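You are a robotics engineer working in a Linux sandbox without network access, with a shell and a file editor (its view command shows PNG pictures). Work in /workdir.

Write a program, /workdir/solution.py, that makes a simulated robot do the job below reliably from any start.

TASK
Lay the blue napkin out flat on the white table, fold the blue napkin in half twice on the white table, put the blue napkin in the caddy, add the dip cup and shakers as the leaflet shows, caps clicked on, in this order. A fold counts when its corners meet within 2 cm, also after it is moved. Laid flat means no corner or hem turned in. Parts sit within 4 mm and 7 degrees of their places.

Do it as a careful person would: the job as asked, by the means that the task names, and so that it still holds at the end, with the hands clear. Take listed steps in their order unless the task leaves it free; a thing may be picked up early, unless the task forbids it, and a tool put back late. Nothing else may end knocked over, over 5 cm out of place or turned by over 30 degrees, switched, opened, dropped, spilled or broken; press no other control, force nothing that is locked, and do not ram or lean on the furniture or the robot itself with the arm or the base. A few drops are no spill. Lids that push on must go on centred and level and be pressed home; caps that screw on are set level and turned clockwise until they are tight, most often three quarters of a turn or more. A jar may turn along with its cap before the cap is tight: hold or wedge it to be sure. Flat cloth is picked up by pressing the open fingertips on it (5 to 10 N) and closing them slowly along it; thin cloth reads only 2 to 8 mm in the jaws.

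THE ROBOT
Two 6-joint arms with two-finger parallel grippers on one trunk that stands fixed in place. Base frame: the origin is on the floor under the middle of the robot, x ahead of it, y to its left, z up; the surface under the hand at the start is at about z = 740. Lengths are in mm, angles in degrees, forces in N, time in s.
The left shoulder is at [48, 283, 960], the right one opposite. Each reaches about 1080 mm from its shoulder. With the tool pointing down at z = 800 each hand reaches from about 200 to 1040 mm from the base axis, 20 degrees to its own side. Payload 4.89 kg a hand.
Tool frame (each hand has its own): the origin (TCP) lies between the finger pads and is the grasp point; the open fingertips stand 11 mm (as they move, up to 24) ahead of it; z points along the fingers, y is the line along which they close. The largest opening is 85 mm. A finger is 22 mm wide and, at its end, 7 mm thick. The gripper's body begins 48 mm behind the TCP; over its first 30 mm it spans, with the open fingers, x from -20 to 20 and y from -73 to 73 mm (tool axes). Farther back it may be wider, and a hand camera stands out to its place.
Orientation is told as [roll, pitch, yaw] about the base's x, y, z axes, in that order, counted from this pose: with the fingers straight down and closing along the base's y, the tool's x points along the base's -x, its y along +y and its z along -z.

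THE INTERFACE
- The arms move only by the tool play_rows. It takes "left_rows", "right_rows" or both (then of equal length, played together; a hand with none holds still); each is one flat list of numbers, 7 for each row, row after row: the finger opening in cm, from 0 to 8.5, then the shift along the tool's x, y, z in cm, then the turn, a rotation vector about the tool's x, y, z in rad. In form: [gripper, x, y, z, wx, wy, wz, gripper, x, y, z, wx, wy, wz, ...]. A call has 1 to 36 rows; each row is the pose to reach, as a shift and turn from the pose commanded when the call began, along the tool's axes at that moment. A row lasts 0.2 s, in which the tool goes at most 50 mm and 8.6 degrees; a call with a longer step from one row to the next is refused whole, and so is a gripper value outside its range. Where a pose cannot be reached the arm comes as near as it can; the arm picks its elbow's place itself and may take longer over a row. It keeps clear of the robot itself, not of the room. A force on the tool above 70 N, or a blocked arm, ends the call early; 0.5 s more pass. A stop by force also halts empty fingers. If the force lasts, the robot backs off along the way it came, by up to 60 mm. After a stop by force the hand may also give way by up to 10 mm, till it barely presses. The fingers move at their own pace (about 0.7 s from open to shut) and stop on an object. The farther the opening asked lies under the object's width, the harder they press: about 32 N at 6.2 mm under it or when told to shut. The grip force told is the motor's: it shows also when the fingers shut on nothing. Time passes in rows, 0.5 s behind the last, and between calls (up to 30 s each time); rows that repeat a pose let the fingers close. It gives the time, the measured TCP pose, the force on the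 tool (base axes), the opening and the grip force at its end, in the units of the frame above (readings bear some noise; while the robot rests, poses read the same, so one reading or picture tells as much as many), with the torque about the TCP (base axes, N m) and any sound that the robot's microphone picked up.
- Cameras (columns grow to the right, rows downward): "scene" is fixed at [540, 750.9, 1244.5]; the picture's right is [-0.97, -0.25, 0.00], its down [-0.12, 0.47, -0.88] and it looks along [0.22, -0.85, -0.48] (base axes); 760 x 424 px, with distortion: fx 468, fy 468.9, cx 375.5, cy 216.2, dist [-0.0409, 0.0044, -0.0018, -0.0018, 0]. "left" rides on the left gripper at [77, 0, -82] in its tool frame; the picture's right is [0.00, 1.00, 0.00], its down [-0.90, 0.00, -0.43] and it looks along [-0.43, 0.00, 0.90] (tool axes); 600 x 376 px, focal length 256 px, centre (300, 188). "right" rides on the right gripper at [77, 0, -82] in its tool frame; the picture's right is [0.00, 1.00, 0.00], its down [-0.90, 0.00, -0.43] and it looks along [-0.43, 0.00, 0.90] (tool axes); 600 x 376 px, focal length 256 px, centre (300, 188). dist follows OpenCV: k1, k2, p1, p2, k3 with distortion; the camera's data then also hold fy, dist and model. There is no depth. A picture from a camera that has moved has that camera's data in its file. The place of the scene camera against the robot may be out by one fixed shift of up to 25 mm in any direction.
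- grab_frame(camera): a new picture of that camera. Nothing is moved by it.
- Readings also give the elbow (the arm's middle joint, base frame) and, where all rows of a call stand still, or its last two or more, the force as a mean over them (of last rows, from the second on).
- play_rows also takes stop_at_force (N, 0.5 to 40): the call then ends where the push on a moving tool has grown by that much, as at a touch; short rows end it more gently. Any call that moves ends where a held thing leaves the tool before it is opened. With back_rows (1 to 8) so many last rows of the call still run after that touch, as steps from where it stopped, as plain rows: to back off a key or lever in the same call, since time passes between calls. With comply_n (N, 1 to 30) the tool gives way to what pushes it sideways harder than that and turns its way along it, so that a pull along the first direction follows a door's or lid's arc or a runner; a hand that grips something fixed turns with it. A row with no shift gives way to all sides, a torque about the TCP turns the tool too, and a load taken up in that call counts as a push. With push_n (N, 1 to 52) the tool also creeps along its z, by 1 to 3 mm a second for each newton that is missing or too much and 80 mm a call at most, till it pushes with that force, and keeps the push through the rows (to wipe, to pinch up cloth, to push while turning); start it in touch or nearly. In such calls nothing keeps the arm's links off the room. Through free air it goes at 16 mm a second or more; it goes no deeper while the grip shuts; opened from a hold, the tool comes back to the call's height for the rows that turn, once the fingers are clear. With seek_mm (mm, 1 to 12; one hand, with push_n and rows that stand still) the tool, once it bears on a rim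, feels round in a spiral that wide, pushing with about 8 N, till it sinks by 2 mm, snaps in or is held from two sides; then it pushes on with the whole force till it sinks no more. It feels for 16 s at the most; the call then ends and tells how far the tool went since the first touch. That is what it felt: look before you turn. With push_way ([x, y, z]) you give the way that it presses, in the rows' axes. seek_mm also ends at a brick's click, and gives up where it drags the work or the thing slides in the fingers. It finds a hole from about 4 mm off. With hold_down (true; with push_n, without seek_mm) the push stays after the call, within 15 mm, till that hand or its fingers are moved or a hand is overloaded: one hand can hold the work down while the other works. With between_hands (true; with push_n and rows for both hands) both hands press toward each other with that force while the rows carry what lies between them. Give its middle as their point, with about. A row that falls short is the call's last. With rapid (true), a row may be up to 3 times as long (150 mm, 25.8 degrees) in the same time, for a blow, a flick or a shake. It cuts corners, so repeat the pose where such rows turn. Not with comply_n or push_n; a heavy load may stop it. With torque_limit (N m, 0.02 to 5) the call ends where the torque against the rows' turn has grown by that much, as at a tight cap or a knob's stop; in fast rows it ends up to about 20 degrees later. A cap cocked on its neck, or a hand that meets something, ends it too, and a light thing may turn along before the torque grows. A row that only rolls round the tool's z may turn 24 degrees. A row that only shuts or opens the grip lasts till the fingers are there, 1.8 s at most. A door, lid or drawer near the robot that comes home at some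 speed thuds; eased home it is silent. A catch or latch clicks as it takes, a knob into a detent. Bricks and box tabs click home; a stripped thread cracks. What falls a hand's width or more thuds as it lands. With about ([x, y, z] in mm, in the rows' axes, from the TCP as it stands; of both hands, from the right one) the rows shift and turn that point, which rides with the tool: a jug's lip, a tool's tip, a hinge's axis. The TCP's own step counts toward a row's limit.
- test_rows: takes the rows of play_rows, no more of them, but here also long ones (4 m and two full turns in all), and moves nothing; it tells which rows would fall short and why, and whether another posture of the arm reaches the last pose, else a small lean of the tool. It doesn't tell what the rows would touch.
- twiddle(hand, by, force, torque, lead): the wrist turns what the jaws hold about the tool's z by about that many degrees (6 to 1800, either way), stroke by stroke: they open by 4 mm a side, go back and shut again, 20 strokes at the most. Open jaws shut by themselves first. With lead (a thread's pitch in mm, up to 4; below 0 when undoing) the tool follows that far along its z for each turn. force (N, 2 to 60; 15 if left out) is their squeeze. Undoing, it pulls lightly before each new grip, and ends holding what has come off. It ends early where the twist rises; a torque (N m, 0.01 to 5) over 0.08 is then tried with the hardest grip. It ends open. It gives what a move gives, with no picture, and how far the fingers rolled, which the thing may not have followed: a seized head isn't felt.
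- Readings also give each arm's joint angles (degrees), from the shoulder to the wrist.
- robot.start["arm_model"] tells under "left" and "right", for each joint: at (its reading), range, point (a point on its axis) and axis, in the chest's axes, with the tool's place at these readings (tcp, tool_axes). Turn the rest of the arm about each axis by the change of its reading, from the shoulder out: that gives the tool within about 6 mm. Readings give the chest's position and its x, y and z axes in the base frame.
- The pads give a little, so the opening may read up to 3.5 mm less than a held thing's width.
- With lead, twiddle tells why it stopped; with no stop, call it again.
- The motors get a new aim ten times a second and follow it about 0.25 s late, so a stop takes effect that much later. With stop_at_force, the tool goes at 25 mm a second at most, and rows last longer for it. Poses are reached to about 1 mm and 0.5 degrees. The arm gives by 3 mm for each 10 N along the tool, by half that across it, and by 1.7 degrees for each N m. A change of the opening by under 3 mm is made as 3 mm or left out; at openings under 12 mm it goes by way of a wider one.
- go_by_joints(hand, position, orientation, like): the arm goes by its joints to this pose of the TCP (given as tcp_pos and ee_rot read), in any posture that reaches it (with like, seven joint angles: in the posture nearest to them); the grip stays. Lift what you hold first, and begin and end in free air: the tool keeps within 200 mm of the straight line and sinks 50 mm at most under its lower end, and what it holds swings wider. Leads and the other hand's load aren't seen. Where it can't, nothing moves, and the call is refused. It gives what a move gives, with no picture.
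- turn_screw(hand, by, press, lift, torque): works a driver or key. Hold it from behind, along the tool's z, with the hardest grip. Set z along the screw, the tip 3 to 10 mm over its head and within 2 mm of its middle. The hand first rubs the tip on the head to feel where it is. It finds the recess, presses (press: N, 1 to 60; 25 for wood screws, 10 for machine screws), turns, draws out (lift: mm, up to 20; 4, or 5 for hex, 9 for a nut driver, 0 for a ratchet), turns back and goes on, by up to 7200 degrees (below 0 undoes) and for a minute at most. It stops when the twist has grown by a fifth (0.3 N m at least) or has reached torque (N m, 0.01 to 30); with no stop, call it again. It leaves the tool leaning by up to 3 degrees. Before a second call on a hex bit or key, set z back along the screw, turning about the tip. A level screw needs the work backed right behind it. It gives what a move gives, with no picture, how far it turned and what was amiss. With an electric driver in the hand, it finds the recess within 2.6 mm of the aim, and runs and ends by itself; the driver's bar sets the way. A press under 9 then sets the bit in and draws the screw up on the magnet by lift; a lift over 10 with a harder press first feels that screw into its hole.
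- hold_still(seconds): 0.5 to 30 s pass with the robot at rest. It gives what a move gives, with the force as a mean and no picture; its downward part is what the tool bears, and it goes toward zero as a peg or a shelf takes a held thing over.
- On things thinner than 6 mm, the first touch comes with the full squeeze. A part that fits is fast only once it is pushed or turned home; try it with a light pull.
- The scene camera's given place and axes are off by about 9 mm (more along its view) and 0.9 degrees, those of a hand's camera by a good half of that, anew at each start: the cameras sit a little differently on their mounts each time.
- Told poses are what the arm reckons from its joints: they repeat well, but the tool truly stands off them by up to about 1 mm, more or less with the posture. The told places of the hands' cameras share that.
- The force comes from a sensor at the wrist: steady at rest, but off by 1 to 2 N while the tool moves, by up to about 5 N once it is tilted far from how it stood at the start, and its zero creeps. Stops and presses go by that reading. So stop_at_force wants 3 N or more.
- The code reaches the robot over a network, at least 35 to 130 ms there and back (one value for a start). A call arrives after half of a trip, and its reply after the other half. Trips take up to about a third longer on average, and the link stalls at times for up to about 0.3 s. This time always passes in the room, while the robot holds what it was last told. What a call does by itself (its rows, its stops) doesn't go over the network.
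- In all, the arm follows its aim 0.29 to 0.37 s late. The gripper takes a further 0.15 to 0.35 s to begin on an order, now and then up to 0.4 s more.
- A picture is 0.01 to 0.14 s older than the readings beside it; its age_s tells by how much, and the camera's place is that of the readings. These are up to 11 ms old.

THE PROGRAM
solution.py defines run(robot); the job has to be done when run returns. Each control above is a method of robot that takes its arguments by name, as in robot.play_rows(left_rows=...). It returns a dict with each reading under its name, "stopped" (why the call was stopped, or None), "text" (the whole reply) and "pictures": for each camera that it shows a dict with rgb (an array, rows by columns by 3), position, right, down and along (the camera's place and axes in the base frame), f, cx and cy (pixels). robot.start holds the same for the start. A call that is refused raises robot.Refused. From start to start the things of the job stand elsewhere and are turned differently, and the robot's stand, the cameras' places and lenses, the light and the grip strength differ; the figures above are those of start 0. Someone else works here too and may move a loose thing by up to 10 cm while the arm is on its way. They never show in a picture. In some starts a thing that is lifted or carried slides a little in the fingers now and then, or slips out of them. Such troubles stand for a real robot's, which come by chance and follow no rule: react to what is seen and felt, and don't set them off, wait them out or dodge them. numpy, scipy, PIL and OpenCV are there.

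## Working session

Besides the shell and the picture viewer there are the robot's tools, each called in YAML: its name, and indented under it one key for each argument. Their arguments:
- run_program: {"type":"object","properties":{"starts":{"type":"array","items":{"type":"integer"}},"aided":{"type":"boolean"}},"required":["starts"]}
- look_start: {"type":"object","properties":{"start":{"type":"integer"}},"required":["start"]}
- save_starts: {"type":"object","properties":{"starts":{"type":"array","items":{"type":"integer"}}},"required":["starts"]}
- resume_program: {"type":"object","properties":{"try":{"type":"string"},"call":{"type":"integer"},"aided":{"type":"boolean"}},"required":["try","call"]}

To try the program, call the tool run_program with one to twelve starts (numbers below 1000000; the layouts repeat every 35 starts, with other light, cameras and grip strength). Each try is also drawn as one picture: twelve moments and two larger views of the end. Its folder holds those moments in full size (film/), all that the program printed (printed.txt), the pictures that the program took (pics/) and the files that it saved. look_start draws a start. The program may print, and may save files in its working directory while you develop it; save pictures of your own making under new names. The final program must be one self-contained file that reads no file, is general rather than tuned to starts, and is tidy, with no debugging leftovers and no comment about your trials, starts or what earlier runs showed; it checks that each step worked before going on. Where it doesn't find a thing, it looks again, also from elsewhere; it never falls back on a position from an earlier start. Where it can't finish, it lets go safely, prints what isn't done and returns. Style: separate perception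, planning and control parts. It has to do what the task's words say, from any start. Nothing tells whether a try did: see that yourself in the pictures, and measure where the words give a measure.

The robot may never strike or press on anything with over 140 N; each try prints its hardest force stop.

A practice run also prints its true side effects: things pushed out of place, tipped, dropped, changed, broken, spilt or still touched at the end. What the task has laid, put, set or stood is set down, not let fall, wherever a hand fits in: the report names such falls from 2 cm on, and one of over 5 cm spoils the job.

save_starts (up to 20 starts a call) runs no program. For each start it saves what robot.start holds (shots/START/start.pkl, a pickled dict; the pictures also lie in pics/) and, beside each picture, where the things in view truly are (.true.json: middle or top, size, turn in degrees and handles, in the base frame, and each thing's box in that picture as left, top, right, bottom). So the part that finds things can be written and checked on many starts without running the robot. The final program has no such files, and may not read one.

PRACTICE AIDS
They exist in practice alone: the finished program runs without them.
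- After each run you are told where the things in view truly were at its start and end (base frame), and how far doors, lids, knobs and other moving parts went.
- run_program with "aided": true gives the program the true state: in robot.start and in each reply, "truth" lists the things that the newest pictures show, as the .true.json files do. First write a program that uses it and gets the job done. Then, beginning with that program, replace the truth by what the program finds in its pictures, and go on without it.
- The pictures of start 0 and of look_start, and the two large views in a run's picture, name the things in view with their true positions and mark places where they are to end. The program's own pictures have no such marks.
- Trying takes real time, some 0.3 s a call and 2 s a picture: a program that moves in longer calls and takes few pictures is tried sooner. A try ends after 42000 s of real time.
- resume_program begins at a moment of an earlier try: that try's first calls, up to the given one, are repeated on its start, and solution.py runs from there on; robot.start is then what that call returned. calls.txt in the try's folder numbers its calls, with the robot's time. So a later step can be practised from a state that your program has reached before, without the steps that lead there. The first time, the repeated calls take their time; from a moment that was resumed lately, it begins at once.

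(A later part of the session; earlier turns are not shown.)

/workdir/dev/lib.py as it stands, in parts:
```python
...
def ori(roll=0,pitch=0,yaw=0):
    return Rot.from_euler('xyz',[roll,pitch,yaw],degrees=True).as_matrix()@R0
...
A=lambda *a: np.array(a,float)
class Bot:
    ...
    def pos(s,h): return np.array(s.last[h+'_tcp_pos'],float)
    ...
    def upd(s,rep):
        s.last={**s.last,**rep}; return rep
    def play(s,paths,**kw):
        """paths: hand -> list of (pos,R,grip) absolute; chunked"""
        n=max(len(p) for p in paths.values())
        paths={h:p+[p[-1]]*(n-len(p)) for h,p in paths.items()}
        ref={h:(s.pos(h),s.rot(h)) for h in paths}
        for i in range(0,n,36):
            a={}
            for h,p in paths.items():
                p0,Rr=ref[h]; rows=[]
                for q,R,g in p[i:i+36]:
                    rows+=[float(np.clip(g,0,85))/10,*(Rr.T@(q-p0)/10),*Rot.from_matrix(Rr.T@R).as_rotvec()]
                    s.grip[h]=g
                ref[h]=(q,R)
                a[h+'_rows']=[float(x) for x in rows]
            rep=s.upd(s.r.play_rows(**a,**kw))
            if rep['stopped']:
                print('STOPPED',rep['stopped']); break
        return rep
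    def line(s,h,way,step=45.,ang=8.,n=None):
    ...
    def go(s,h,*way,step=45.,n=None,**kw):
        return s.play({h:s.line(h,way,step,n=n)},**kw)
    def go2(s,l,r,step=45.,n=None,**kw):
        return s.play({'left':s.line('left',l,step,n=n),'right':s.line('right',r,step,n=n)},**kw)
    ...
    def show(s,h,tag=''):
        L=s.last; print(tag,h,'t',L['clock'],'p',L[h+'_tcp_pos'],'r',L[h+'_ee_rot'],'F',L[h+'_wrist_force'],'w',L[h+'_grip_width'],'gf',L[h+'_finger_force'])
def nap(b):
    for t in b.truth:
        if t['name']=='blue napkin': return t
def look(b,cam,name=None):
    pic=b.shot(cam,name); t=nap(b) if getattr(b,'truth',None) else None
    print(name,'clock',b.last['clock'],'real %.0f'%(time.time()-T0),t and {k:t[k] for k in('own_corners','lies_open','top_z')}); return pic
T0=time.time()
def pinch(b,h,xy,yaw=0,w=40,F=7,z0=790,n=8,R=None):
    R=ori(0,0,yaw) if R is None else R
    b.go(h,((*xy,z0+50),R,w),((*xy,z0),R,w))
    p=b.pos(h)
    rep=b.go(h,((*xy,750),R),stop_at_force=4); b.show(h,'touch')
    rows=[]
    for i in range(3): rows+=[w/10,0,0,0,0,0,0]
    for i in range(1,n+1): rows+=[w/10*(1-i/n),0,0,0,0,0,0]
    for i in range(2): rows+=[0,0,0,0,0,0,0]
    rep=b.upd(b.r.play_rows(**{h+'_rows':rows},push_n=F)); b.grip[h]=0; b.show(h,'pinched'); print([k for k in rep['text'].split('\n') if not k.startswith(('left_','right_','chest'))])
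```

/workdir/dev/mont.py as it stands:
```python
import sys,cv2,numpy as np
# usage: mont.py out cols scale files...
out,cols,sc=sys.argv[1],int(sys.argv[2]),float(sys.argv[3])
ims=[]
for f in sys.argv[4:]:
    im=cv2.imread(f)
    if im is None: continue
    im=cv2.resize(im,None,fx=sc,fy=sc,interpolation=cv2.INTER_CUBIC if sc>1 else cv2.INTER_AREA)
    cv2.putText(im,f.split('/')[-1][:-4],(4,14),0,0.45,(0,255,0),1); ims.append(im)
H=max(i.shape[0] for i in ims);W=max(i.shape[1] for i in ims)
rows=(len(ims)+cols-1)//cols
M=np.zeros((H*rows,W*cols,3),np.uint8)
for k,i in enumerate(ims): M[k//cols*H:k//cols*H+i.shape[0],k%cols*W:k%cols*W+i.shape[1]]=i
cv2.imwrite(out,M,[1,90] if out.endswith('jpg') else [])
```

run_program:
  starts: [0]
  aided: true

```text
start 0: the program ran to its end; ended at 34 s after 17 calls; force stops 0; side effects: none; picture: runs/005_start0/film.png
truly, at the start (base frame, mm): blue napkin middle [830.0, 210.0, 758.0], its own corners [[736.0, 257.0, 741.0], [730.0, 156.0, 755.0], [926.0, 158.0, 741.0], [888.0, 310.0, 741.0]], 26% lying open; white table top [820.0, -55.0, 740.0], turned 0.0 degrees; caddy top [657.0, -365.0, 745.0], turned -90.0 degrees; salt shaker middle [685.0, 131.0, 775.0], turned -175.0 degrees; pepper shaker middle [832.0, 334.0, 775.0], turned -172.0 degrees; dip cup middle [674.0, 42.0, 762.0], turned -76.0 degrees; shaker cap middle [569.0, 213.0, 748.0], turned 74.0 degrees; shaker cap middle [610.0, 312.0, 748.0], turned -175.0 degrees; caddy middle [689.0, -365.0, 754.0], turned -90.0 degrees; caddy leaflet middle [988.0, -125.0, 873.0], turned -98.0 degrees
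truly, at the end (base frame, mm): blue napkin middle [706.0, -7.0, 764.0], its own corners [[627.0, -8.0, 760.0], [675.0, -32.0, 741.0], [646.0, -27.0, 741.0], [717.0, 73.0, 741.0]], 17% lying open; white table top [820.0, -55.0, 740.0], turned 0.0 degrees; caddy top [657.0, -365.0, 745.0], turned -90.0 degrees; salt shaker middle [685.0, 131.0, 775.0], turned -175.0 degrees; pepper shaker middle [832.0, 334.0, 775.0], turned -172.0 degrees; dip cup middle [674.0, 42.0, 762.0], turned -76.0 degrees; shaker cap middle [569.0, 213.0, 748.0], turned 74.0 degrees; shaker cap middle [610.0, 312.0, 748.0], turned -175.0 degrees; caddy middle [689.0, -365.0, 754.0], turned -90.0 degrees
STOPPED stopped in row 2 (left hand): the force on the tool changed by as much as was asked; the commanded pose now lies on the row's line, as far along as the tool got
touch left t 4.8 p [735.3, 249.9, 764.7] r [-0.2, 0.0, 0.0] F [0.0, 0.1, 1.6] w 40.4 gf 0.2
pinched left t 14.9 p [735.7, 249.2, 766.1] r [0.0, 0.0, -0.2] F [-1.1, -0.1, 7.0] w 3.2 gf 8.6
['clock: 14.9', "left joints allow a turn about the tool's z of: [170.0, -170.0]"]
a_pinch clock 14.9 real 72 {'own_corners': [[738.0, 249.0, 747.0], [721.0, 168.0, 756.0], [926.0, 158.0, 741.0], [888.0, 310.0, 741.0]], 'lies_open': 0.24, 'top_z': 801.0}
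 left t 19.2 p [698.7, 200.3, 1216.6] r [0.1, 0.2, -0.2] F [-0.2, 0.4, -0.3] w 3.2 gf 7.6
b_hang clock 21.3 real 104 {'own_corners': [[702.0, 200.0, 1197.0], [675.0, 174.0, 926.0], [678.0, 167.0, 799.0], [678.0, 242.0, 951.0]], 'lies_open': 0.08, 'top_z': 1219.0}
b_hang_l clock 21.3 real 105 {'own_corners': [[702.0, 200.0, 1197.0], [678.0, 174.0, 926.0], [681.0, 168.0, 798.0], [680.0, 240.0, 951.0]], 'lies_open': 0.08, 'top_z': 1219.0}
b_hang_r clock 25.6 real 130 {'own_corners': [[702.0, 200.0, 1198.0], [676.0, 177.0, 927.0], [679.0, 171.0, 799.0], [682.0, 244.0, 951.0]], 'lies_open': 0.08, 'top_z': 1219.0}
 right t 25.6 p [619.9, -199.4, 1000.1] r [-0.7, -60.0, 60.6] F [-0.5, -1.7, -3.0] w 85.2 gf 0.0
c_hang clock 29.7 real 155 {'own_corners': [[702.0, 7.0, 1198.0], [671.0, -17.0, 928.0], [672.0, -25.0, 801.0], [686.0, 57.0, 952.0]], 'lies_open': 0.08, 'top_z': 1220.0}
d_laid clock 30.8 real 162 {'own_corners': [[700.0, -4.0, 1193.0], [668.0, -31.0, 923.0], [672.0, -46.0, 796.0], [680.0, 36.0, 946.0]], 'lies_open': 0.08, 'top_z': 1215.0}
e_laid clock 34.2 real 172 {'own_corners': [[627.0, -8.0, 760.0], [675.0, -32.0, 741.0], [646.0, -27.0, 741.0], [717.0, 73.0, 741.0]], 'lies_open': 0.17, 'top_z': 813.0}
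```

```bash
cd /workdir; cd runs/005_start0; grep STOP printed.txt; cat calls.txt; python3 ../../dev/mont.py ../../dev/a.jpg 3 0.85 a_pinch.png b_hang.png b_hang_l.png b_hang_r.png c_hang.png d_laid.png e_laid.png
```

```text
STOPPED stopped in row 2 (left hand): the force on the tool changed by as much as was asked; the commanded pose now lies on the row's line, as far along as the tool got
1 2.3 s play_rows
2 4.8 s play_rows
3 14.9 s play_rows
4 15.1 s grab_frame
5 19.2 s play_rows
6 21.3 s hold_still
7 21.5 s grab_frame
8 21.6 s grab_frame
9 25.6 s play_rows
10 25.7 s grab_frame
11 28.1 s play_rows
12 29.7 s hold_still
13 29.8 s grab_frame
14 30.8 s play_rows
15 30.9 s grab_frame
16 34.2 s play_rows
17 34.3 s grab_frame
```

View /workdir/dev/a.jpg

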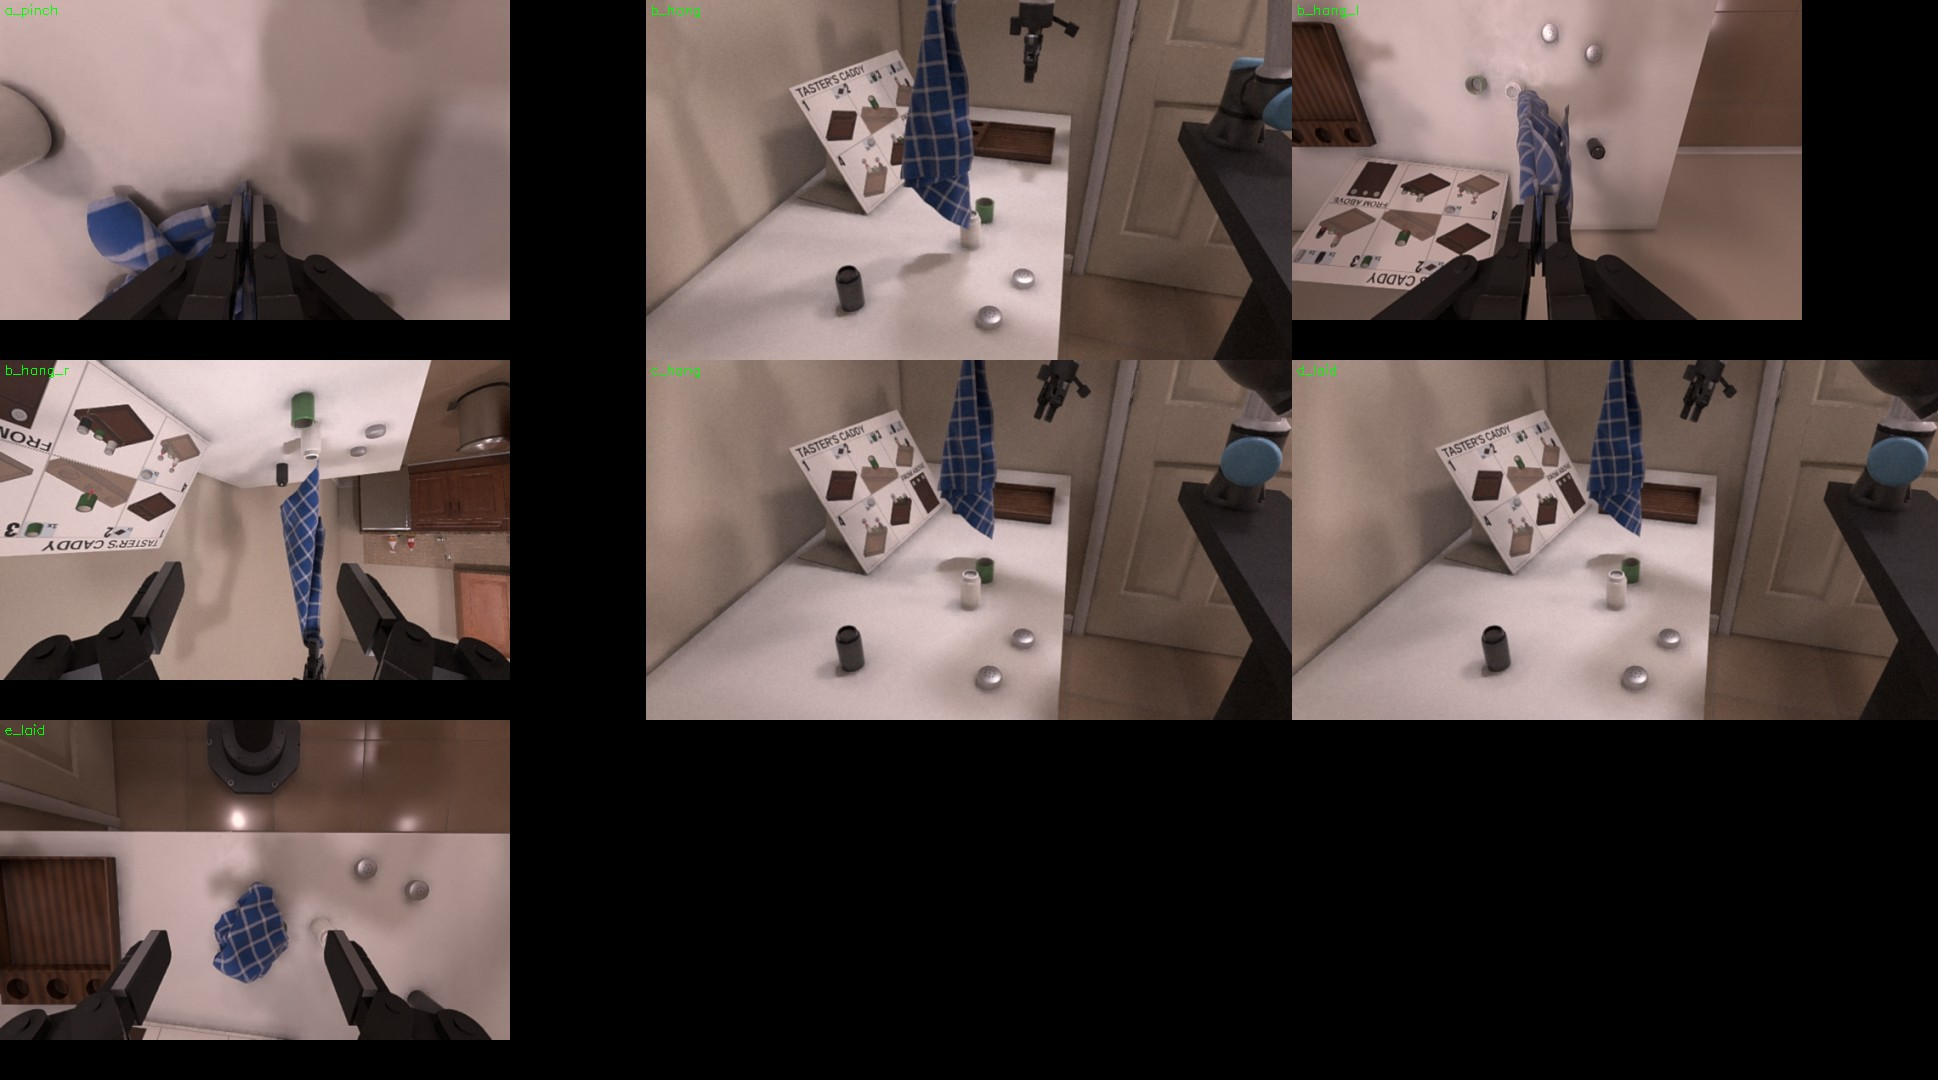

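```bash
cd /workdir; python3 - <<'E'
s=open('dev/lib.py').read()
s=s.replace("""        s.last={**s.last,**rep}; return rep""","""        s.last={**s.last,**rep}
        for k in rep['text'].split('\\n'):
            if not k.startswith(('left_','right_','chest','clock','left joints','right joints','truth')): print('   note:',k[:260])
        return rep""")
s=s.replace("""                print('STOPPED',rep['stopped']); break""","""                break""")
s=s[:s.index('def pinch')]
s+='''
def pinch(b,T,w=30,F=7,z0=790,seq=None,above=60):
    """T: hand -> (xy,R)"""
    b.play({h:b.line(h,[((*xy,z0+above),R,w),((*xy,z0),R,w)]) for h,(xy,R) in T.items()})
    for h,(xy,R) in T.items():
        b.go(h,((*xy,750),R),stop_at_force=4); b.show(h,'touch')
    seq=seq or [w,w,w*.75,w*.5,0,0]
    rows=[]
    for g in seq: rows+=[g/10,0,0,0,0,0,0]
    b.upd(b.r.play_rows(**{h+'_rows':rows for h in T},push_n=F))
    for h in T: b.grip[h]=0; b.show(h,'pinched')
def cam_pose(xyz,pitch=25.5,yaw=0):
    R=ori(0,pitch,yaw); return np.array(xyz,float)-R@A(77,0,-82),R
def proj(pic,P):
    P=np.asarray(P,float)-pic['position']; x=P@pic['right'];y=P@pic['down'];z=P@pic['along']
    x=x/z;y=y/z
    if 'dist' in pic:
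        k1,k2,p1,p2,k3=pic['dist'];r=x*x+y*y;d=1+k1*r+k2*r*r
        x,y=x*d+2*p1*x*y+p2*(r+2*x*x),y*d+p1*(r+2*y*y)+2*p2*x*y
    return np.stack([pic['cx']+pic['f']*x,pic['cy']+pic.get('fy',pic['f'])*y],-1)
'''
open('dev/lib.py','w').write(s)
E
cat > dev/e3.py <<'E'
def run(robot):
    b=Bot(robot); b.truth=robot.start['truth']
    b.go('right',((560,-450,1000),ori()))
    c=np.array(nap(b)['own_corners']); m=np.array(nap(b)['centre'])
    k=np.argmin(c[:,0]+c[:,2]*3)
    d=(m-c[k])[:2]; d/=np.linalg.norm(d)
    pinch(b,{'left':(c[k,:2]+d*12,ori())},z0=800)
    p=b.pos('left')
    b.go('left',((*m[:2],950),),((700,100,1200),),((680,-150,1190),ori(0,0,0)),step=45); b.show('left')
    look(b,'scene','b_hang')
    b.go('left',((680,-150,1150),),((680,150,800),),((680,200,775),),step=35)
    look(b,'scene','d_laid')
    b.go('left',(None,None,40),((680,200,850),),(*cam_pose((740,20,1100)),85))
    look(b,'left','e_laid')
E
cat dev/lib.py dev/e3.py > solution.py
```

```text
(no output)
```

run_program:
  starts: [18,10,22,16]
  aided: true

```text
start 18: the program ran to its end; ended at 22 s after 10 calls; force stops 0; side effects: none; picture: runs/006_start18/film.png
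truly, at the start (base frame, mm): blue napkin middle [830.0, 210.0, 758.0], its own corners [[736.0, 257.0, 741.0], [730.0, 156.0, 755.0], [926.0, 158.0, 741.0], [888.0, 310.0, 741.0]], 26% lying open; white table top [820.0, -55.0, 740.0], turned 0.0 degrees; caddy top [657.0, -365.0, 745.0], turned -90.0 degrees; salt shaker middle [596.0, 304.0, 775.0], turned -73.0 degrees; pepper shaker middle [801.0, 415.0, 775.0], turned -66.0 degrees; dip cup middle [635.0, 212.0, 762.0], turned 173.0 degrees; shaker cap middle [754.0, 309.0, 748.0], turned 83.0 degrees; shaker cap middle [677.0, 330.0, 748.0], turned 11.0 degrees; caddy middle [689.0, -365.0, 754.0], turned -90.0 degrees; caddy leaflet middle [1001.0, -205.0, 873.0], turned -84.0 degrees
truly, at the end (base frame, mm): blue napkin middle [701.0, -26.0, 766.0], its own corners [[609.0, -40.0, 741.0], [706.0, -14.0, 741.0], [686.0, -49.0, 741.0], [677.0, 6.0, 741.0]], 18% lying open; white table top [820.0, -55.0, 740.0], turned 0.0 degrees; caddy top [657.0, -365.0, 745.0], turned -90.0 degrees; salt shaker middle [596.0, 304.0, 775.0], turned -73.0 degrees; pepper shaker middle [801.0, 415.0, 775.0], turned -66.0 degrees; dip cup middle [635.0, 212.0, 762.0], turned 173.0 degrees; shaker cap middle [754.0, 309.0, 748.0], turned 83.0 degrees; shaker cap middle [677.0, 330.0, 748.0], turned 11.0 degrees; caddy middle [689.0, -365.0, 754.0], turned -90.0 degrees; caddy leaflet middle [1001.0, -205.0, 873.0], turned -84.0 degrees
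   note: stopped in row 2 (left hand): the force on the tool changed by as much as was asked; the commanded pose now lies on the row's line, as far along as the tool got
touch left t 6.9 p [747.4, 251.7, 765.2] r [-0.1, 0.1, 0.0] F [0.4, 0.1, 1.8] w 29.9 gf 0.0
pinched left t 11.3 p [747.5, 250.9, 765.5] r [0.0, -0.4, -0.1] F [0.3, -1.5, 8.0] w 2.2 gf 29.0
   note: left hand out of reach, approached as far as the arm can: row 16 (row 16: joint 3 at its end (1 is at the shoulder); short by 29.0 mm and 0.0 degrees)
 left t 15.4 p [689.9, -36.4, 1190.7] r [-0.1, 0.1, -0.1] F [0.5, -0.2, 0.0] w 2.2 gf 28.4
b_hang clock 15.4 real 104 {'own_corners': [[671.0, -22.0, 1162.0], [700.0, 17.0, 909.0], [688.0, -11.0, 797.0], [679.0, 31.0, 957.0]], 'lies_open': 0.08, 'top_z': 1197.0}
   note: left hand out of reach, approached as far as the arm can: row 1 (row 1: joint 3 at its end (1 is at the shoulder); short by 19.0 mm and 0.0 degrees)
d_laid clock 16.5 real 116 {'own_corners': [[670.0, -32.0, 1157.0], [710.0, -17.0, 900.0], [690.0, -55.0, 789.0], [683.0, -15.0, 944.0]], 'lies_open': 0.08, 'top_z': 1192.0}
   note: left hand out of reach, approached as far as the arm can: row 17 (row 17: joint 3 at its end (1 is at the shoulder); short by 35.0 mm and 4.0 degrees)
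e_laid clock 21.9 real 133 {'own_corners': [[609.0, -40.0, 741.0], [706.0, -14.0, 741.0], [686.0, -49.0, 741.0], [677.0, 6.0, 741.0]], 'lies_open': 0.18, 'top_z': 824.0}

start 10: the program ran to its end; ended at 22 s after 10 calls; force stops 0; side effects: none; picture: runs/006_start10/film.png
truly, at the start (base frame, mm): blue napkin middle [797.0, 195.0, 756.0], its own corners [[691.0, 247.0, 741.0], [696.0, 144.0, 741.0], [863.0, 151.0, 741.0], [845.0, 300.0, 741.0]], 23% lying open; white table top [820.0, -55.0, 740.0], turned 0.0 degrees; caddy top [657.0, -365.0, 745.0], turned -90.0 degrees; salt shaker middle [709.0, 419.0, 775.0], turned -170.0 degrees; pepper shaker middle [616.0, 208.0, 775.0], turned -40.0 degrees; dip cup middle [658.0, 280.0, 762.0], turned -16.0 degrees; shaker cap middle [629.0, 452.0, 748.0], turned 171.0 degrees; shaker cap middle [557.0, 324.0, 748.0], turned 167.0 degrees; caddy middle [689.0, -365.0, 754.0], turned -90.0 degrees
truly, at the end (base frame, mm): blue napkin middle [714.0, -41.0, 763.0], its own corners [[637.0, -69.0, 741.0], [657.0, -52.0, 740.0], [693.0, -93.0, 742.0], [710.0, 36.0, 741.0]], 17% lying open; white table top [820.0, -55.0, 740.0], turned 0.0 degrees; caddy top [657.0, -365.0, 745.0], turned -90.0 degrees; salt shaker middle [709.0, 419.0, 775.0], turned -170.0 degrees; pepper shaker middle [616.0, 208.0, 775.0], turned -40.0 degrees; dip cup middle [658.0, 280.0, 762.0], turned -16.0 degrees; shaker cap middle [629.0, 452.0, 748.0], turned 171.0 degrees; shaker cap middle [557.0, 324.0, 748.0], turned 167.0 degrees; caddy middle [689.0, -365.0, 754.0], turned -90.0 degrees; caddy leaflet middle [1006.0, -158.0, 873.0], turned -89.0 degrees
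   note: stopped in row 2 (left hand): the force on the tool changed by as much as was asked; the commanded pose now lies on the row's line, as far along as the tool got
touch left t 7.9 p [701.7, 242.2, 764.4] r [-0.2, -0.1, 0.1] F [0.3, 0.3, 1.5] w 29.5 gf 0.1
pinched left t 11.6 p [703.0, 241.7, 765.1] r [-0.1, 0.2, 0.0] F [0.0, -0.5, 6.4] w 2.0 gf 38.6
   note: left hand out of reach, approached as far as the arm can: row 16 (row 16: joint 3 at its end (1 is at the shoulder); short by 22.0 mm and 0.0 degrees)
 left t 15.7 p [684.7, -45.9, 1190.0] r [-0.1, -0.1, 0.0] F [-0.2, 0.4, -0.2] w 2.0 gf 38.9
b_hang clock 15.7 real 79 {'own_corners': [[653.0, -35.0, 1155.0], [683.0, -32.0, 885.0], [686.0, -37.0, 781.0], [677.0, 45.0, 952.0]], 'lies_open': 0.1, 'top_z': 1189.0}
   note: left hand out of reach, approached as far as the arm can: row 1 (row 1: joint 3 at its end (1 is at the shoulder); short by 18.0 mm and 0.0 degrees)
d_laid clock 16.7 real 87 {'own_corners': [[652.0, -44.0, 1151.0], [681.0, -52.0, 881.0], [679.0, -70.0, 778.0], [697.0, 24.0, 940.0]], 'lies_open': 0.09, 'top_z': 1185.0}
   note: left hand out of reach, approached as far as the arm can: row 17 (row 17: joint 3 at its end (1 is at the shoulder); short by 36.0 mm and 4.0 degrees)
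e_laid clock 21.9 real 100 {'own_corners': [[637.0, -69.0, 741.0], [657.0, -52.0, 740.0], [693.0, -93.0, 742.0], [710.0, 36.0, 741.0]], 'lies_open': 0.17, 'top_z': 830.0}

start 22: the program ran to its end; ended at 30 s after 10 calls; force stops 0; side effects: none; picture: runs/006_start22/film.png
truly, at the start (base frame, mm): blue napkin middle [769.0, 195.0, 757.0], its own corners [[706.0, 254.0, 741.0], [648.0, 168.0, 741.0], [873.0, 144.0, 741.0], [867.0, 287.0, 741.0]], 27% lying open; white table top [820.0, -5.0, 740.0], turned 0.0 degrees; caddy top [657.0, -315.0, 745.0], turned -90.0 degrees; salt shaker middle [615.0, 510.0, 775.0], turned 42.0 degrees; pepper shaker middle [628.0, 202.0, 775.0], turned -93.0 degrees; dip cup middle [633.0, 271.0, 762.0], turned 5.0 degrees; shaker cap middle [789.0, 375.0, 748.0], turned 151.0 degrees; shaker cap middle [861.0, 534.0, 748.0], turned -73.0 degrees; caddy middle [689.0, -315.0, 754.0], turned -90.0 degrees
truly, at the end (base frame, mm): blue napkin middle [711.0, -44.0, 756.0], its own corners [[720.0, -85.0, 745.0], [693.0, -109.0, 745.0], [722.0, -72.0, 741.0], [777.0, 54.0, 741.0]], 21% lying open; white table top [820.0, -5.0, 740.0], turned 0.0 degrees; caddy top [657.0, -315.0, 745.0], turned -90.0 degrees; salt shaker middle [615.0, 510.0, 775.0], turned 42.0 degrees; pepper shaker middle [627.0, 201.0, 775.0], turned -97.0 degrees; dip cup middle [633.0, 271.0, 762.0], turned 5.0 degrees; shaker cap middle [789.0, 375.0, 748.0], turned 151.0 degrees; shaker cap middle [861.0, 534.0, 748.0], turned -73.0 degrees; caddy leaflet middle [1002.0, -52.0, 873.0], turned -95.0 degrees; caddy middle [689.0, -315.0, 754.0], turned -90.0 degrees
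   note: stopped in row 2 (left hand): the force on the tool changed by as much as was asked; the commanded pose now lies on the row's line, as far along as the tool got
touch left t 7.3 p [660.0, 170.9, 763.5] r [0.0, -0.1, 0.0] F [0.4, 0.1, 2.2] w 30.0 gf 0.1
pinched left t 19.6 p [660.2, 170.5, 764.0] r [0.0, 0.0, 0.0] F [-1.0, 0.6, 6.3] w 2.0 gf 38.2
   note: left hand out of reach, approached as far as the arm can: row 16 (row 16: joint 3 at its end (1 is at the shoulder); short by 21.0 mm and 0.0 degrees)
 left t 23.5 p [685.2, -45.6, 1191.5] r [-0.3, -0.3, 0.0] F [0.7, 0.5, 0.0] w 2.0 gf 39.0
b_hang clock 23.5 real 144 {'own_corners': [[709.0, -80.0, 914.0], [671.0, -46.0, 1176.0], [704.0, -57.0, 915.0], [738.0, -25.0, 797.0]], 'lies_open': 0.12, 'top_z': 1199.0}
   note: left hand out of reach, approached as far as the arm can: row 1 (row 1: joint 3 at its end (1 is at the shoulder); short by 10.0 mm and 0.0 degrees)
d_laid clock 24.5 real 152 {'own_corners': [[704.0, -118.0, 910.0], [669.0, -62.0, 1168.0], [699.0, -97.0, 908.0], [737.0, -57.0, 787.0]], 'lies_open': 0.12, 'top_z': 1190.0}
   note: left hand out of reach, approached as far as the arm can: row 17 (row 17: joint 3 at its end (1 is at the shoulder); short by 36.0 mm and 4.0 degrees)
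e_laid clock 29.7 real 167 {'own_corners': [[720.0, -85.0, 745.0], [693.0, -109.0, 745.0], [722.0, -72.0, 741.0], [777.0, 54.0, 741.0]], 'lies_open': 0.21, 'top_z': 797.0}

start 16: the program ran to its end; ended at 21 s after 10 calls; force stops 0; side effects: none; picture: runs/006_start16/film.png
truly, at the start (base frame, mm): blue napkin middle [798.0, 276.0, 760.0], its own corners [[702.0, 318.0, 741.0], [736.0, 210.0, 742.0], [832.0, 316.0, 781.0], [831.0, 375.0, 741.0]], 21% lying open; white table top [820.0, -5.0, 740.0], turned 0.0 degrees; caddy top [657.0, -315.0, 745.0], turned -90.0 degrees; salt shaker middle [629.0, 223.0, 775.0], turned -9.0 degrees; pepper shaker middle [655.0, 430.0, 775.0], turned -70.0 degrees; dip cup middle [880.0, 410.0, 762.0], turned 117.0 degrees; shaker cap middle [656.0, 329.0, 748.0], turned 29.0 degrees; shaker cap middle [727.0, 389.0, 748.0], turned 155.0 degrees; caddy middle [689.0, -315.0, 754.0], turned -90.0 degrees
truly, at the end (base frame, mm): blue napkin middle [712.0, -46.0, 765.0], its own corners [[576.0, 7.0, 741.0], [657.0, -70.0, 741.0], [708.0, -106.0, 741.0], [681.0, -37.0, 742.0]], 18% lying open; white table top [820.0, -5.0, 740.0], turned 0.0 degrees; caddy top [657.0, -315.0, 745.0], turned -90.0 degrees; salt shaker middle [629.0, 223.0, 775.0], turned -9.0 degrees; pepper shaker middle [655.0, 430.0, 775.0], turned -70.0 degrees; dip cup middle [880.0, 410.0, 762.0], turned 117.0 degrees; shaker cap middle [656.0, 329.0, 748.0], turned 29.0 degrees; shaker cap middle [727.0, 389.0, 748.0], turned 155.0 degrees; caddy leaflet middle [955.0, -138.0, 873.0], turned -91.0 degrees; caddy middle [689.0, -315.0, 754.0], turned -90.0 degrees
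   note: stopped in row 2 (left hand): the force on the tool changed by as much as was asked; the commanded pose now lies on the row's line, as far along as the tool got
touch left t 7.0 p [713.0, 313.0, 765.0] r [0.0, -0.1, 0.0] F [-0.9, 0.8, 2.3] w 30.0 gf 0.2
pinched left t 10.0 p [713.2, 312.9, 765.4] r [-0.4, -0.1, -0.1] F [-0.7, -0.7, 7.2] w 1.9 gf 30.9
   note: left hand out of reach, approached as far as the arm can: row 17 (row 17: joint 3 at its end (1 is at the shoulder); short by 29.0 mm and 0.0 degrees)
 left t 14.4 p [689.1, -38.6, 1189.5] r [0.0, -0.1, 0.0] F [-0.4, 1.4, -0.1] w 1.9 gf 30.5
b_hang clock 14.4 real 77 {'own_corners': [[667.0, -37.0, 1179.0], [669.0, -45.0, 873.0], [713.0, -42.0, 759.0], [685.0, -30.0, 929.0]], 'lies_open': 0.07, 'top_z': 1182.0}
   note: left hand out of reach, approached as far as the arm can: row 1 (row 1: joint 3 at its end (1 is at the shoulder); short by 19.0 mm and 0.0 degrees)
d_laid clock 15.5 real 86 {'own_corners': [[666.0, -47.0, 1174.0], [665.0, -60.0, 869.0], [695.0, -79.0, 755.0], [685.0, -47.0, 924.0]], 'lies_open': 0.07, 'top_z': 1177.0}
   note: left hand out of reach, approached as far as the arm can: row 17 (row 17: joint 3 at its end (1 is at the shoulder); short by 36.0 mm and 4.0 degrees)
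e_laid clock 20.8 real 101 {'own_corners': [[576.0, 7.0, 741.0], [657.0, -70.0, 741.0], [708.0, -106.0, 741.0], [681.0, -37.0, 742.0]], 'lies_open': 0.18, 'top_z': 825.0}
```

```bash
cd /workdir; ls runs
```

```text
002_start1
004_start0
005_start0
006_start10
006_start16
006_start18
006_start22
```

```bash
cd /workdir; cat >> dev/lib.py <<'E'
def stretch(h,p,R):
    """distance shoulder -> wrist1 in the arm's plane (max 815)"""
    sg=1 if h=='left' else -1
    z=R[:,2]; W=np.array(p,float)-242*z-A(60,420*sg,960)
    d=np.hypot(W[0],W[1]); th=np.arctan2(W[1],W[0])+sg*np.arcsin(127/d)
    rad=A(np.cos(th),np.sin(th),0); n=A(-np.sin(th),np.cos(th),0)
    a=np.cross(z,n); a/=np.linalg.norm(a)
    C=W-100*a
    return np.hypot(C@rad,C[2])
def lean(h,p,deg,yaw=0):
    """tool tilted so that it points away from its shoulder"""
    sg=1 if h=='left' else -1
    th=np.arctan2(p[1]-420*sg,p[0]-60); n=A(-np.sin(th),np.cos(th),0)
    return Rot.from_rotvec(-n*np.radians(deg)).as_matrix()@ori(0,0,yaw)
def thing(b,name,key='centre'):
    return [t for t in b.truth if t['name']==name and key in t]
E
cat > dev/t.py <<'E'
exec(open('dev/lib.py').read())
print(stretch('left',(689.9,-36.4,1190.7),ori()),stretch('left',(776.5,295.6,1090.2),ori(0,22.6,0)),stretch('left',(541.8,241.9,987.8),ori()))
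for d in (0,15,30,45): print(d,stretch('left',(680,-150,1190),lean('left',(680,-150),d)))
for y in (100,250,400):
  for pit in (10,15,20,25):
    for c in [(650,y,1150),(700,y,1100),(800,y,1000),(850,y,1000)]: print(pit,c,round(stretch('left',*cam_pose(c,pit))),end=' | ')
    print()
E
python3 dev/t.py
cat > dev/e4.py <<'E'
def run(robot):
    b=Bot(robot); b.truth=robot.start['truth']
    ty=thing(b,'white table','top')[0]['top'][1]; m=nap(b)['centre']
    b.go2([cam_pose((640,250,1180),12)],[cam_pose((620,-300,1180),12)])
    look(b,'left','sl1'); look(b,'right','sr1')
    b.go2([cam_pose((m[0]-30,m[1],1000),12)],[cam_pose((700,ty-310,1020),15)])
    look(b,'left','nap'); look(b,'right','caddy')
    b.go2([cam_pose((620,ty+430,1060),15)],[cam_pose((785,ty-310,900),10)])
    look(b,'left','sl2'); look(b,'right','wells')
    b.go2([cam_pose((620,ty+180,1060),15)],[cam_pose((620,ty-310,1060),10)])
    look(b,'left','sl3')
    for i,t in enumerate([t for t in b.truth if t['name'] in('salt shaker','shaker cap','pepper shaker','dip cup')]):
        c=t['centre']
        b.go('left',((c[0],c[1],t['foot_top_z'][1]+75),ori()))
        look(b,'left',f'part{i}')
        b.go('left',((c[0],c[1],900),ori()))
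E
cat dev/lib.py dev/e4.py > solution.py
```

```text
817.8665107474533 816.9859229944709 480.59396869915355
0 871.4592456258167
15 802.6418926695721
30 735.0824954027962
45 674.4426596255574
10 (650, 100, 1150) 743 | 10 (700, 100, 1100) 763 | 10 (800, 100, 1000) 820 | 10 (850, 100, 1000) 866 | 
15 (650, 100, 1150) 754 | 15 (700, 100, 1100) 774 | 15 (800, 100, 1000) 832 | 15 (850, 100, 1000) 879 | 
20 (650, 100, 1150) 764 | 20 (700, 100, 1100) 786 | 20 (800, 100, 1000) 845 | 20 (850, 100, 1000) 891 | 
25 (650, 100, 1150) 774 | 25 (700, 100, 1100) 796 | 25 (800, 100, 1000) 857 | 25 (850, 100, 1000) 903 | 
10 (650, 250, 1150) 699 | 10 (700, 250, 1100) 720 | 10 (800, 250, 1000) 779 | 10 (850, 250, 1000) 827 | 
15 (650, 250, 1150) 711 | 15 (700, 250, 1100) 732 | 15 (800, 250, 1000) 792 | 15 (850, 250, 1000) 840 | 
20 (650, 250, 1150) 722 | 20 (700, 250, 1100) 744 | 20 (800, 250, 1000) 805 | 20 (850, 250, 1000) 853 | 
25 (650, 250, 1150) 732 | 25 (700, 250, 1100) 755 | 25 (800, 250, 1000) 818 | 25 (850, 250, 1000) 866 | 
10 (650, 400, 1150) 681 | 10 (700, 400, 1100) 702 | 10 (800, 400, 1000) 763 | 10 (850, 400, 1000) 812 | 
15 (650, 400, 1150) 693 | 15 (700, 400, 1100) 715 | 15 (800, 400, 1000) 776 | 15 (850, 400, 1000) 825 | 
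20 (650, 400, 1150) 704 | 20 (700, 400, 1100) 727 | 20 (800, 400, 1000) 789 | 20 (850, 400, 1000) 838 | 
25 (650, 400, 1150) 714 | 25 (700, 400, 1100) 738 | 25 (800, 400, 1000) 802 | 25 (850, 400, 1000) 851 | 
```

run_program:
  starts: [1,2,3,4,5,7,8,9,13,14,19,24]
  aided: true

```text
start 1: the program ran to its end; ended at 28 s after 26 calls; force stops 0; side effects: none; picture: runs/007_start1/film.png
truly, at the start (base frame, mm): blue napkin middle [853.0, 216.0, 759.0], its own corners [[776.0, 277.0, 741.0], [765.0, 182.0, 750.0], [962.0, 191.0, 740.0], [926.0, 299.0, 741.0]], 26% lying open; white table top [820.0, -55.0, 740.0], turned 0.0 degrees; caddy top [657.0, -365.0, 745.0], turned -90.0 degrees; salt shaker middle [682.0, 108.0, 775.0], turned 131.0 degrees; pepper shaker middle [728.0, 316.0, 775.0], turned 37.0 degrees; dip cup middle [650.0, 433.0, 762.0], turned -139.0 degrees; shaker cap middle [815.0, 425.0, 748.0], turned 132.0 degrees; shaker cap middle [568.0, 144.0, 748.0], turned 160.0 degrees; caddy middle [689.0, -365.0, 754.0], turned -90.0 degrees
truly, at the end (base frame, mm): blue napkin middle [853.0, 216.0, 759.0], its own corners [[776.0, 277.0, 741.0], [765.0, 182.0, 750.0], [962.0, 191.0, 740.0], [926.0, 299.0, 741.0]], 26% lying open; white table top [820.0, -55.0, 740.0], turned 0.0 degrees; caddy top [657.0, -365.0, 745.0], turned -90.0 degrees; salt shaker middle [682.0, 108.0, 775.0], turned 131.0 degrees; pepper shaker middle [728.0, 316.0, 775.0], turned 37.0 degrees; dip cup middle [650.0, 433.0, 762.0], turned -139.0 degrees; shaker cap middle [815.0, 425.0, 748.0], turned 132.0 degrees; shaker cap middle [568.0, 144.0, 748.0], turned 160.0 degrees; caddy middle [689.0, -365.0, 754.0], turned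 -90.0 degrees; caddy leaflet middle [1011.0, -127.0, 873.0], turned -90.0 degrees
sl1 clock 1.7 real 2 {'own_corners': [[776.0, 277.0, 741.0], [765.0, 182.0, 750.0], [962.0, 191.0, 740.0], [926.0, 299.0, 741.0]], 'lies_open': 0.26, 'top_z': 797.0}
sr1 clock 1.7 real 3 {'own_corners': [[776.0, 277.0, 741.0], [765.0, 182.0, 750.0], [962.0, 191.0, 740.0], [926.0, 299.0, 741.0]], 'lies_open': 0.26, 'top_z': 797.0}
nap clock 4.7 real 6 {'own_corners': [[776.0, 277.0, 741.0], [765.0, 182.0, 750.0], [962.0, 191.0, 740.0], [926.0, 299.0, 741.0]], 'lies_open': 0.26, 'top_z': 797.0}
caddy clock 4.7 real 7 {'own_corners': [[776.0, 277.0, 741.0], [765.0, 182.0, 750.0], [962.0, 191.0, 740.0], [926.0, 299.0, 741.0]], 'lies_open': 0.26, 'top_z': 797.0}
sl2 clock 7.7 real 10 {'own_corners': [[776.0, 277.0, 741.0], [765.0, 182.0, 750.0], [962.0, 191.0, 740.0], [926.0, 299.0, 741.0]], 'lies_open': 0.26, 'top_z': 797.0}
wells clock 7.7 real 11 {'own_corners': [[776.0, 277.0, 741.0], [765.0, 182.0, 750.0], [962.0, 191.0, 740.0], [926.0, 299.0, 741.0]], 'lies_open': 0.26, 'top_z': 797.0}
sl3 clock 10.7 real 14 {'own_corners': [[776.0, 277.0, 741.0], [765.0, 182.0, 750.0], [962.0, 191.0, 740.0], [926.0, 299.0, 741.0]], 'lies_open': 0.26, 'top_z': 797.0}
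part0 clock 12.8 real 17 {'own_corners': [[776.0, 277.0, 741.0], [765.0, 182.0, 750.0], [962.0, 191.0, 740.0], [926.0, 299.0, 741.0]], 'lies_open': 0.26, 'top_z': 797.0}
part1 clock 15.6 real 20 {'own_corners': [[776.0, 277.0, 741.0], [765.0, 182.0, 750.0], [962.0, 191.0, 740.0], [926.0, 299.0, 741.0]], 'lies_open': 0.26, 'top_z': 797.0}
part2 clock 18.3 real 24 {'own_corners': [[776.0, 277.0, 741.0], [765.0, 182.0, 750.0], [962.0, 191.0, 740.0], [926.0, 299.0, 741.0]], 'lies_open': 0.26, 'top_z': 797.0}
part3 clock 21.8 real 28 {'own_corners': [[776.0, 277.0, 741.0], [765.0, 182.0, 750.0], [962.0, 191.0, 740.0], [926.0, 299.0, 741.0]], 'lies_open': 0.26, 'top_z': 797.0}
part4 clock 26.5 real 33 {'own_corners': [[776.0, 277.0, 741.0], [765.0, 182.0, 750.0], [962.0, 191.0, 740.0], [926.0, 299.0, 741.0]], 'lies_open': 0.26, 'top_z': 797.0}

start 2: the program ran to its end; ended at 26 s after 26 calls; force stops 0; side effects: none; picture: runs/007_start2/film.png
truly, at the start (base frame, mm): blue napkin middle [868.0, 221.0, 757.0], its own corners [[763.0, 277.0, 741.0], [793.0, 165.0, 759.0], [965.0, 184.0, 741.0], [921.0, 322.0, 741.0]], 23% lying open; white table top [820.0, -55.0, 740.0], turned 0.0 degrees; caddy top [657.0, -365.0, 745.0], turned -90.0 degrees; salt shaker middle [717.0, 418.0, 775.0], turned -77.0 degrees; pepper shaker middle [587.0, 121.0, 775.0], turned 119.0 degrees; dip cup middle [563.0, 305.0, 762.0], turned -79.0 degrees; shaker cap middle [681.0, 334.0, 748.0], turned 22.0 degrees; shaker cap middle [766.0, 302.0, 748.0], turned 172.0 degrees; caddy middle [689.0, -365.0, 754.0], turned -90.0 degrees
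truly, at the end (base frame, mm): blue napkin middle [868.0, 221.0, 757.0], its own corners [[763.0, 277.0, 741.0], [793.0, 165.0, 759.0], [965.0, 184.0, 741.0], [921.0, 322.0, 741.0]], 23% lying open; white table top [820.0, -55.0, 740.0], turned 0.0 degrees; caddy top [657.0, -365.0, 745.0], turned -90.0 degrees; salt shaker middle [717.0, 418.0, 775.0], turned -77.0 degrees; pepper shaker middle [587.0, 121.0, 775.0], turned 119.0 degrees; dip cup middle [563.0, 305.0, 762.0], turned -79.0 degrees; shaker cap middle [681.0, 334.0, 748.0], turned 22.0 degrees; shaker cap middle [766.0, 302.0, 748.0], turned 172.0 degrees; caddy middle [689.0, -365.0, 754.0], turned -90.0 degrees; caddy leaflet middle [962.0, -108.0, 873.0], turned -90.0 degrees
sl1 clock 1.7 real 3 {'own_corners': [[763.0, 277.0, 741.0], [793.0, 165.0, 759.0], [965.0, 184.0, 741.0], [921.0, 322.0, 741.0]], 'lies_open': 0.23, 'top_z': 800.0}
sr1 clock 1.7 real 3 {'own_corners': [[763.0, 277.0, 741.0], [793.0, 165.0, 759.0], [965.0, 184.0, 741.0], [921.0, 322.0, 741.0]], 'lies_open': 0.23, 'top_z': 800.0}
   note: left hand out of reach, approached as far as the arm can: row 6 (row 6: joint 3 at its end (1 is at the shoulder); short by 12.0 mm and 0.0 degrees)
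nap clock 3.8 real 6 {'own_corners': [[763.0, 277.0, 741.0], [793.0, 165.0, 759.0], [965.0, 184.0, 741.0], [921.0, 322.0, 741.0]], 'lies_open': 0.23, 'top_z': 800.0}
caddy clock 3.8 real 6 {'own_corners': [[763.0, 277.0, 741.0], [793.0, 165.0, 759.0], [965.0, 184.0, 741.0], [921.0, 322.0, 741.0]], 'lies_open': 0.23, 'top_z': 800.0}
sl2 clock 7.0 real 10 {'own_corners': [[763.0, 277.0, 741.0], [793.0, 165.0, 759.0], [965.0, 184.0, 741.0], [921.0, 322.0, 741.0]], 'lies_open': 0.23, 'top_z': 800.0}
wells clock 7.0 real 11 {'own_corners': [[763.0, 277.0, 741.0], [793.0, 165.0, 759.0], [965.0, 184.0, 741.0], [921.0, 322.0, 741.0]], 'lies_open': 0.23, 'top_z': 800.0}
sl3 clock 9.9 real 15 {'own_corners': [[763.0, 277.0, 741.0], [793.0, 165.0, 759.0], [965.0, 184.0, 741.0], [921.0, 322.0, 741.0]], 'lies_open': 0.23, 'top_z': 800.0}
part0 clock 13.0 real 18 {'own_corners': [[763.0, 277.0, 741.0], [793.0, 165.0, 759.0], [965.0, 184.0, 741.0], [921.0, 322.0, 741.0]], 'lies_open': 0.23, 'top_z': 800.0}
part1 clock 17.2 real 22 {'own_corners': [[763.0, 277.0, 741.0], [793.0, 165.0, 759.0], [965.0, 184.0, 741.0], [921.0, 322.0, 741.0]], 'lies_open': 0.23, 'top_z': 800.0}
part2 clock 19.9 real 26 {'own_corners': [[763.0, 277.0, 741.0], [793.0, 165.0, 759.0], [965.0, 184.0, 741.0], [921.0, 322.0, 741.0]], 'lies_open': 0.23, 'top_z': 800.0}
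part3 clock 22.4 real 29 {'own_corners': [[763.0, 277.0, 741.0], [793.0, 165.0, 759.0], [965.0, 184.0, 741.0], [921.0, 322.0, 741.0]], 'lies_open': 0.23, 'top_z': 800.0}
part4 clock 25.0 real 32 {'own_corners': [[763.0, 277.0, 741.0], [793.0, 165.0, 759.0], [965.0, 184.0, 741.0], [921.0, 322.0, 741.0]], 'lies_open': 0.23, 'top_z': 800.0}

start 3: the program ran to its end; ended at 27 s after 26 calls; force stops 0; side effects: none; picture: runs/007_start3/film.png
truly, at the start (base frame, mm): blue napkin middle [796.0, 136.0, 757.0], its own corners [[706.0, 178.0, 741.0], [705.0, 79.0, 752.0], [851.0, 62.0, 741.0], [832.0, 231.0, 741.0]], 25% lying open; white table top [820.0, -105.0, 740.0], turned 0.0 degrees; caddy top [657.0, -415.0, 745.0], turned -90.0 degrees; salt shaker middle [846.0, 278.0, 775.0], turned 5.0 degrees; pepper shaker middle [553.0, 413.0, 775.0], turned 178.0 degrees; dip cup middle [670.0, 398.0, 762.0], turned -56.0 degrees; shaker cap middle [578.0, 220.0, 748.0], turned -108.0 degrees; shaker cap middle [607.0, 93.0, 748.0], turned 56.0 degrees; caddy middle [689.0, -415.0, 754.0], turned -90.0 degrees
truly, at the end (base frame, mm): blue napkin middle [796.0, 136.0, 757.0], its own corners [[706.0, 178.0, 741.0], [705.0, 79.0, 752.0], [851.0, 62.0, 741.0], [832.0, 231.0, 741.0]], 25% lying open; white table top [820.0, -105.0, 740.0], turned 0.0 degrees; caddy top [657.0, -415.0, 745.0], turned -90.0 degrees; salt shaker middle [846.0, 278.0, 775.0], turned 5.0 degrees; pepper shaker middle [553.0, 413.0, 775.0], turned 178.0 degrees; shaker cap middle [578.0, 220.0, 748.0], turned -108.0 degrees; shaker cap middle [607.0, 93.0, 748.0], turned 56.0 degrees; caddy middle [689.0, -415.0, 754.0], turned -90.0 degrees; caddy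 leaflet middle [964.0, -237.0, 873.0], turned -84.0 degrees
sl1 clock 1.7 real 2 {'own_corners': [[706.0, 178.0, 741.0], [705.0, 79.0, 752.0], [851.0, 62.0, 741.0], [832.0, 231.0, 741.0]], 'lies_open': 0.25, 'top_z': 801.0}
sr1 clock 1.7 real 3 {'own_corners': [[706.0, 178.0, 741.0], [705.0, 79.0, 752.0], [851.0, 62.0, 741.0], [832.0, 231.0, 741.0]], 'lies_open': 0.25, 'top_z': 801.0}
nap clock 4.5 real 6 {'own_corners': [[706.0, 178.0, 741.0], [705.0, 79.0, 752.0], [851.0, 62.0, 741.0], [832.0, 231.0, 741.0]], 'lies_open': 0.25, 'top_z': 801.0}
caddy clock 4.5 real 6 {'own_corners': [[706.0, 178.0, 741.0], [705.0, 79.0, 752.0], [851.0, 62.0, 741.0], [832.0, 231.0, 741.0]], 'lies_open': 0.25, 'top_z': 801.0}
sl2 clock 6.5 real 9 {'own_corners': [[706.0, 178.0, 741.0], [705.0, 79.0, 752.0], [851.0, 62.0, 741.0], [832.0, 231.0, 741.0]], 'lies_open': 0.25, 'top_z': 801.0}
wells clock 6.5 real 9 {'own_corners': [[706.0, 178.0, 741.0], [705.0, 79.0, 752.0], [851.0, 62.0, 741.0], [832.0, 231.0, 741.0]], 'lies_open': 0.25, 'top_z': 801.0}
sl3 clock 9.3 real 13 {'own_corners': [[706.0, 178.0, 741.0], [705.0, 79.0, 752.0], [851.0, 62.0, 741.0], [832.0, 231.0, 741.0]], 'lies_open': 0.25, 'top_z': 801.0}
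part0 clock 12.3 real 17 {'own_corners': [[706.0, 178.0, 741.0], [705.0, 79.0, 752.0], [851.0, 62.0, 741.0], [832.0, 231.0, 741.0]], 'lies_open': 0.25, 'top_z': 801.0}
part1 clock 16.4 real 21 {'own_corners': [[706.0, 178.0, 741.0], [705.0, 79.0, 752.0], [851.0, 62.0, 741.0], [832.0, 231.0, 741.0]], 'lies_open': 0.25, 'top_z': 801.0}
part2 clock 18.8 real 24 {'own_corners': [[706.0, 178.0, 741.0], [705.0, 79.0, 752.0], [851.0, 62.0, 741.0], [832.0, 231.0, 741.0]], 'lies_open': 0.25, 'top_z': 801.0}
part3 clock 21.4 real 27 {'own_corners': [[706.0, 178.0, 741.0], [705.0, 79.0, 752.0], [851.0, 62.0, 741.0], [832.0, 231.0, 741.0]], 'lies_open': 0.25, 'top_z': 801.0}
part4 clock 24.8 real 31 {'own_corners': [[706.0, 178.0, 741.0], [705.0, 79.0, 752.0], [851.0, 62.0, 741.0], [832.0, 231.0, 741.0]], 'lies_open': 0.25, 'top_z': 801.0}

start 4: the program ran to its end; ended at 28 s after 26 calls; force stops 0; side effects: none; picture: runs/007_start4/film.png
truly, at the start (base frame, mm): blue napkin middle [769.0, 245.0, 760.0], its own corners [[667.0, 291.0, 741.0], [673.0, 195.0, 748.0], [815.0, 308.0, 775.0], [853.0, 332.0, 741.0]], 21% lying open; white table top [820.0, -55.0, 740.0], turned 0.0 degrees; caddy top [657.0, -365.0, 745.0], turned -90.0 degrees; salt shaker middle [583.0, 75.0, 775.0], turned 165.0 degrees; pepper shaker middle [588.0, 328.0, 775.0], turned 148.0 degrees; dip cup middle [655.0, 320.0, 762.0], turned -180.0 degrees; shaker cap middle [732.0, 464.0, 748.0], turned -46.0 degrees; shaker cap middle [730.0, 302.0, 748.0], turned 9.0 degrees; caddy middle [689.0, -365.0, 754.0], turned -90.0 degrees
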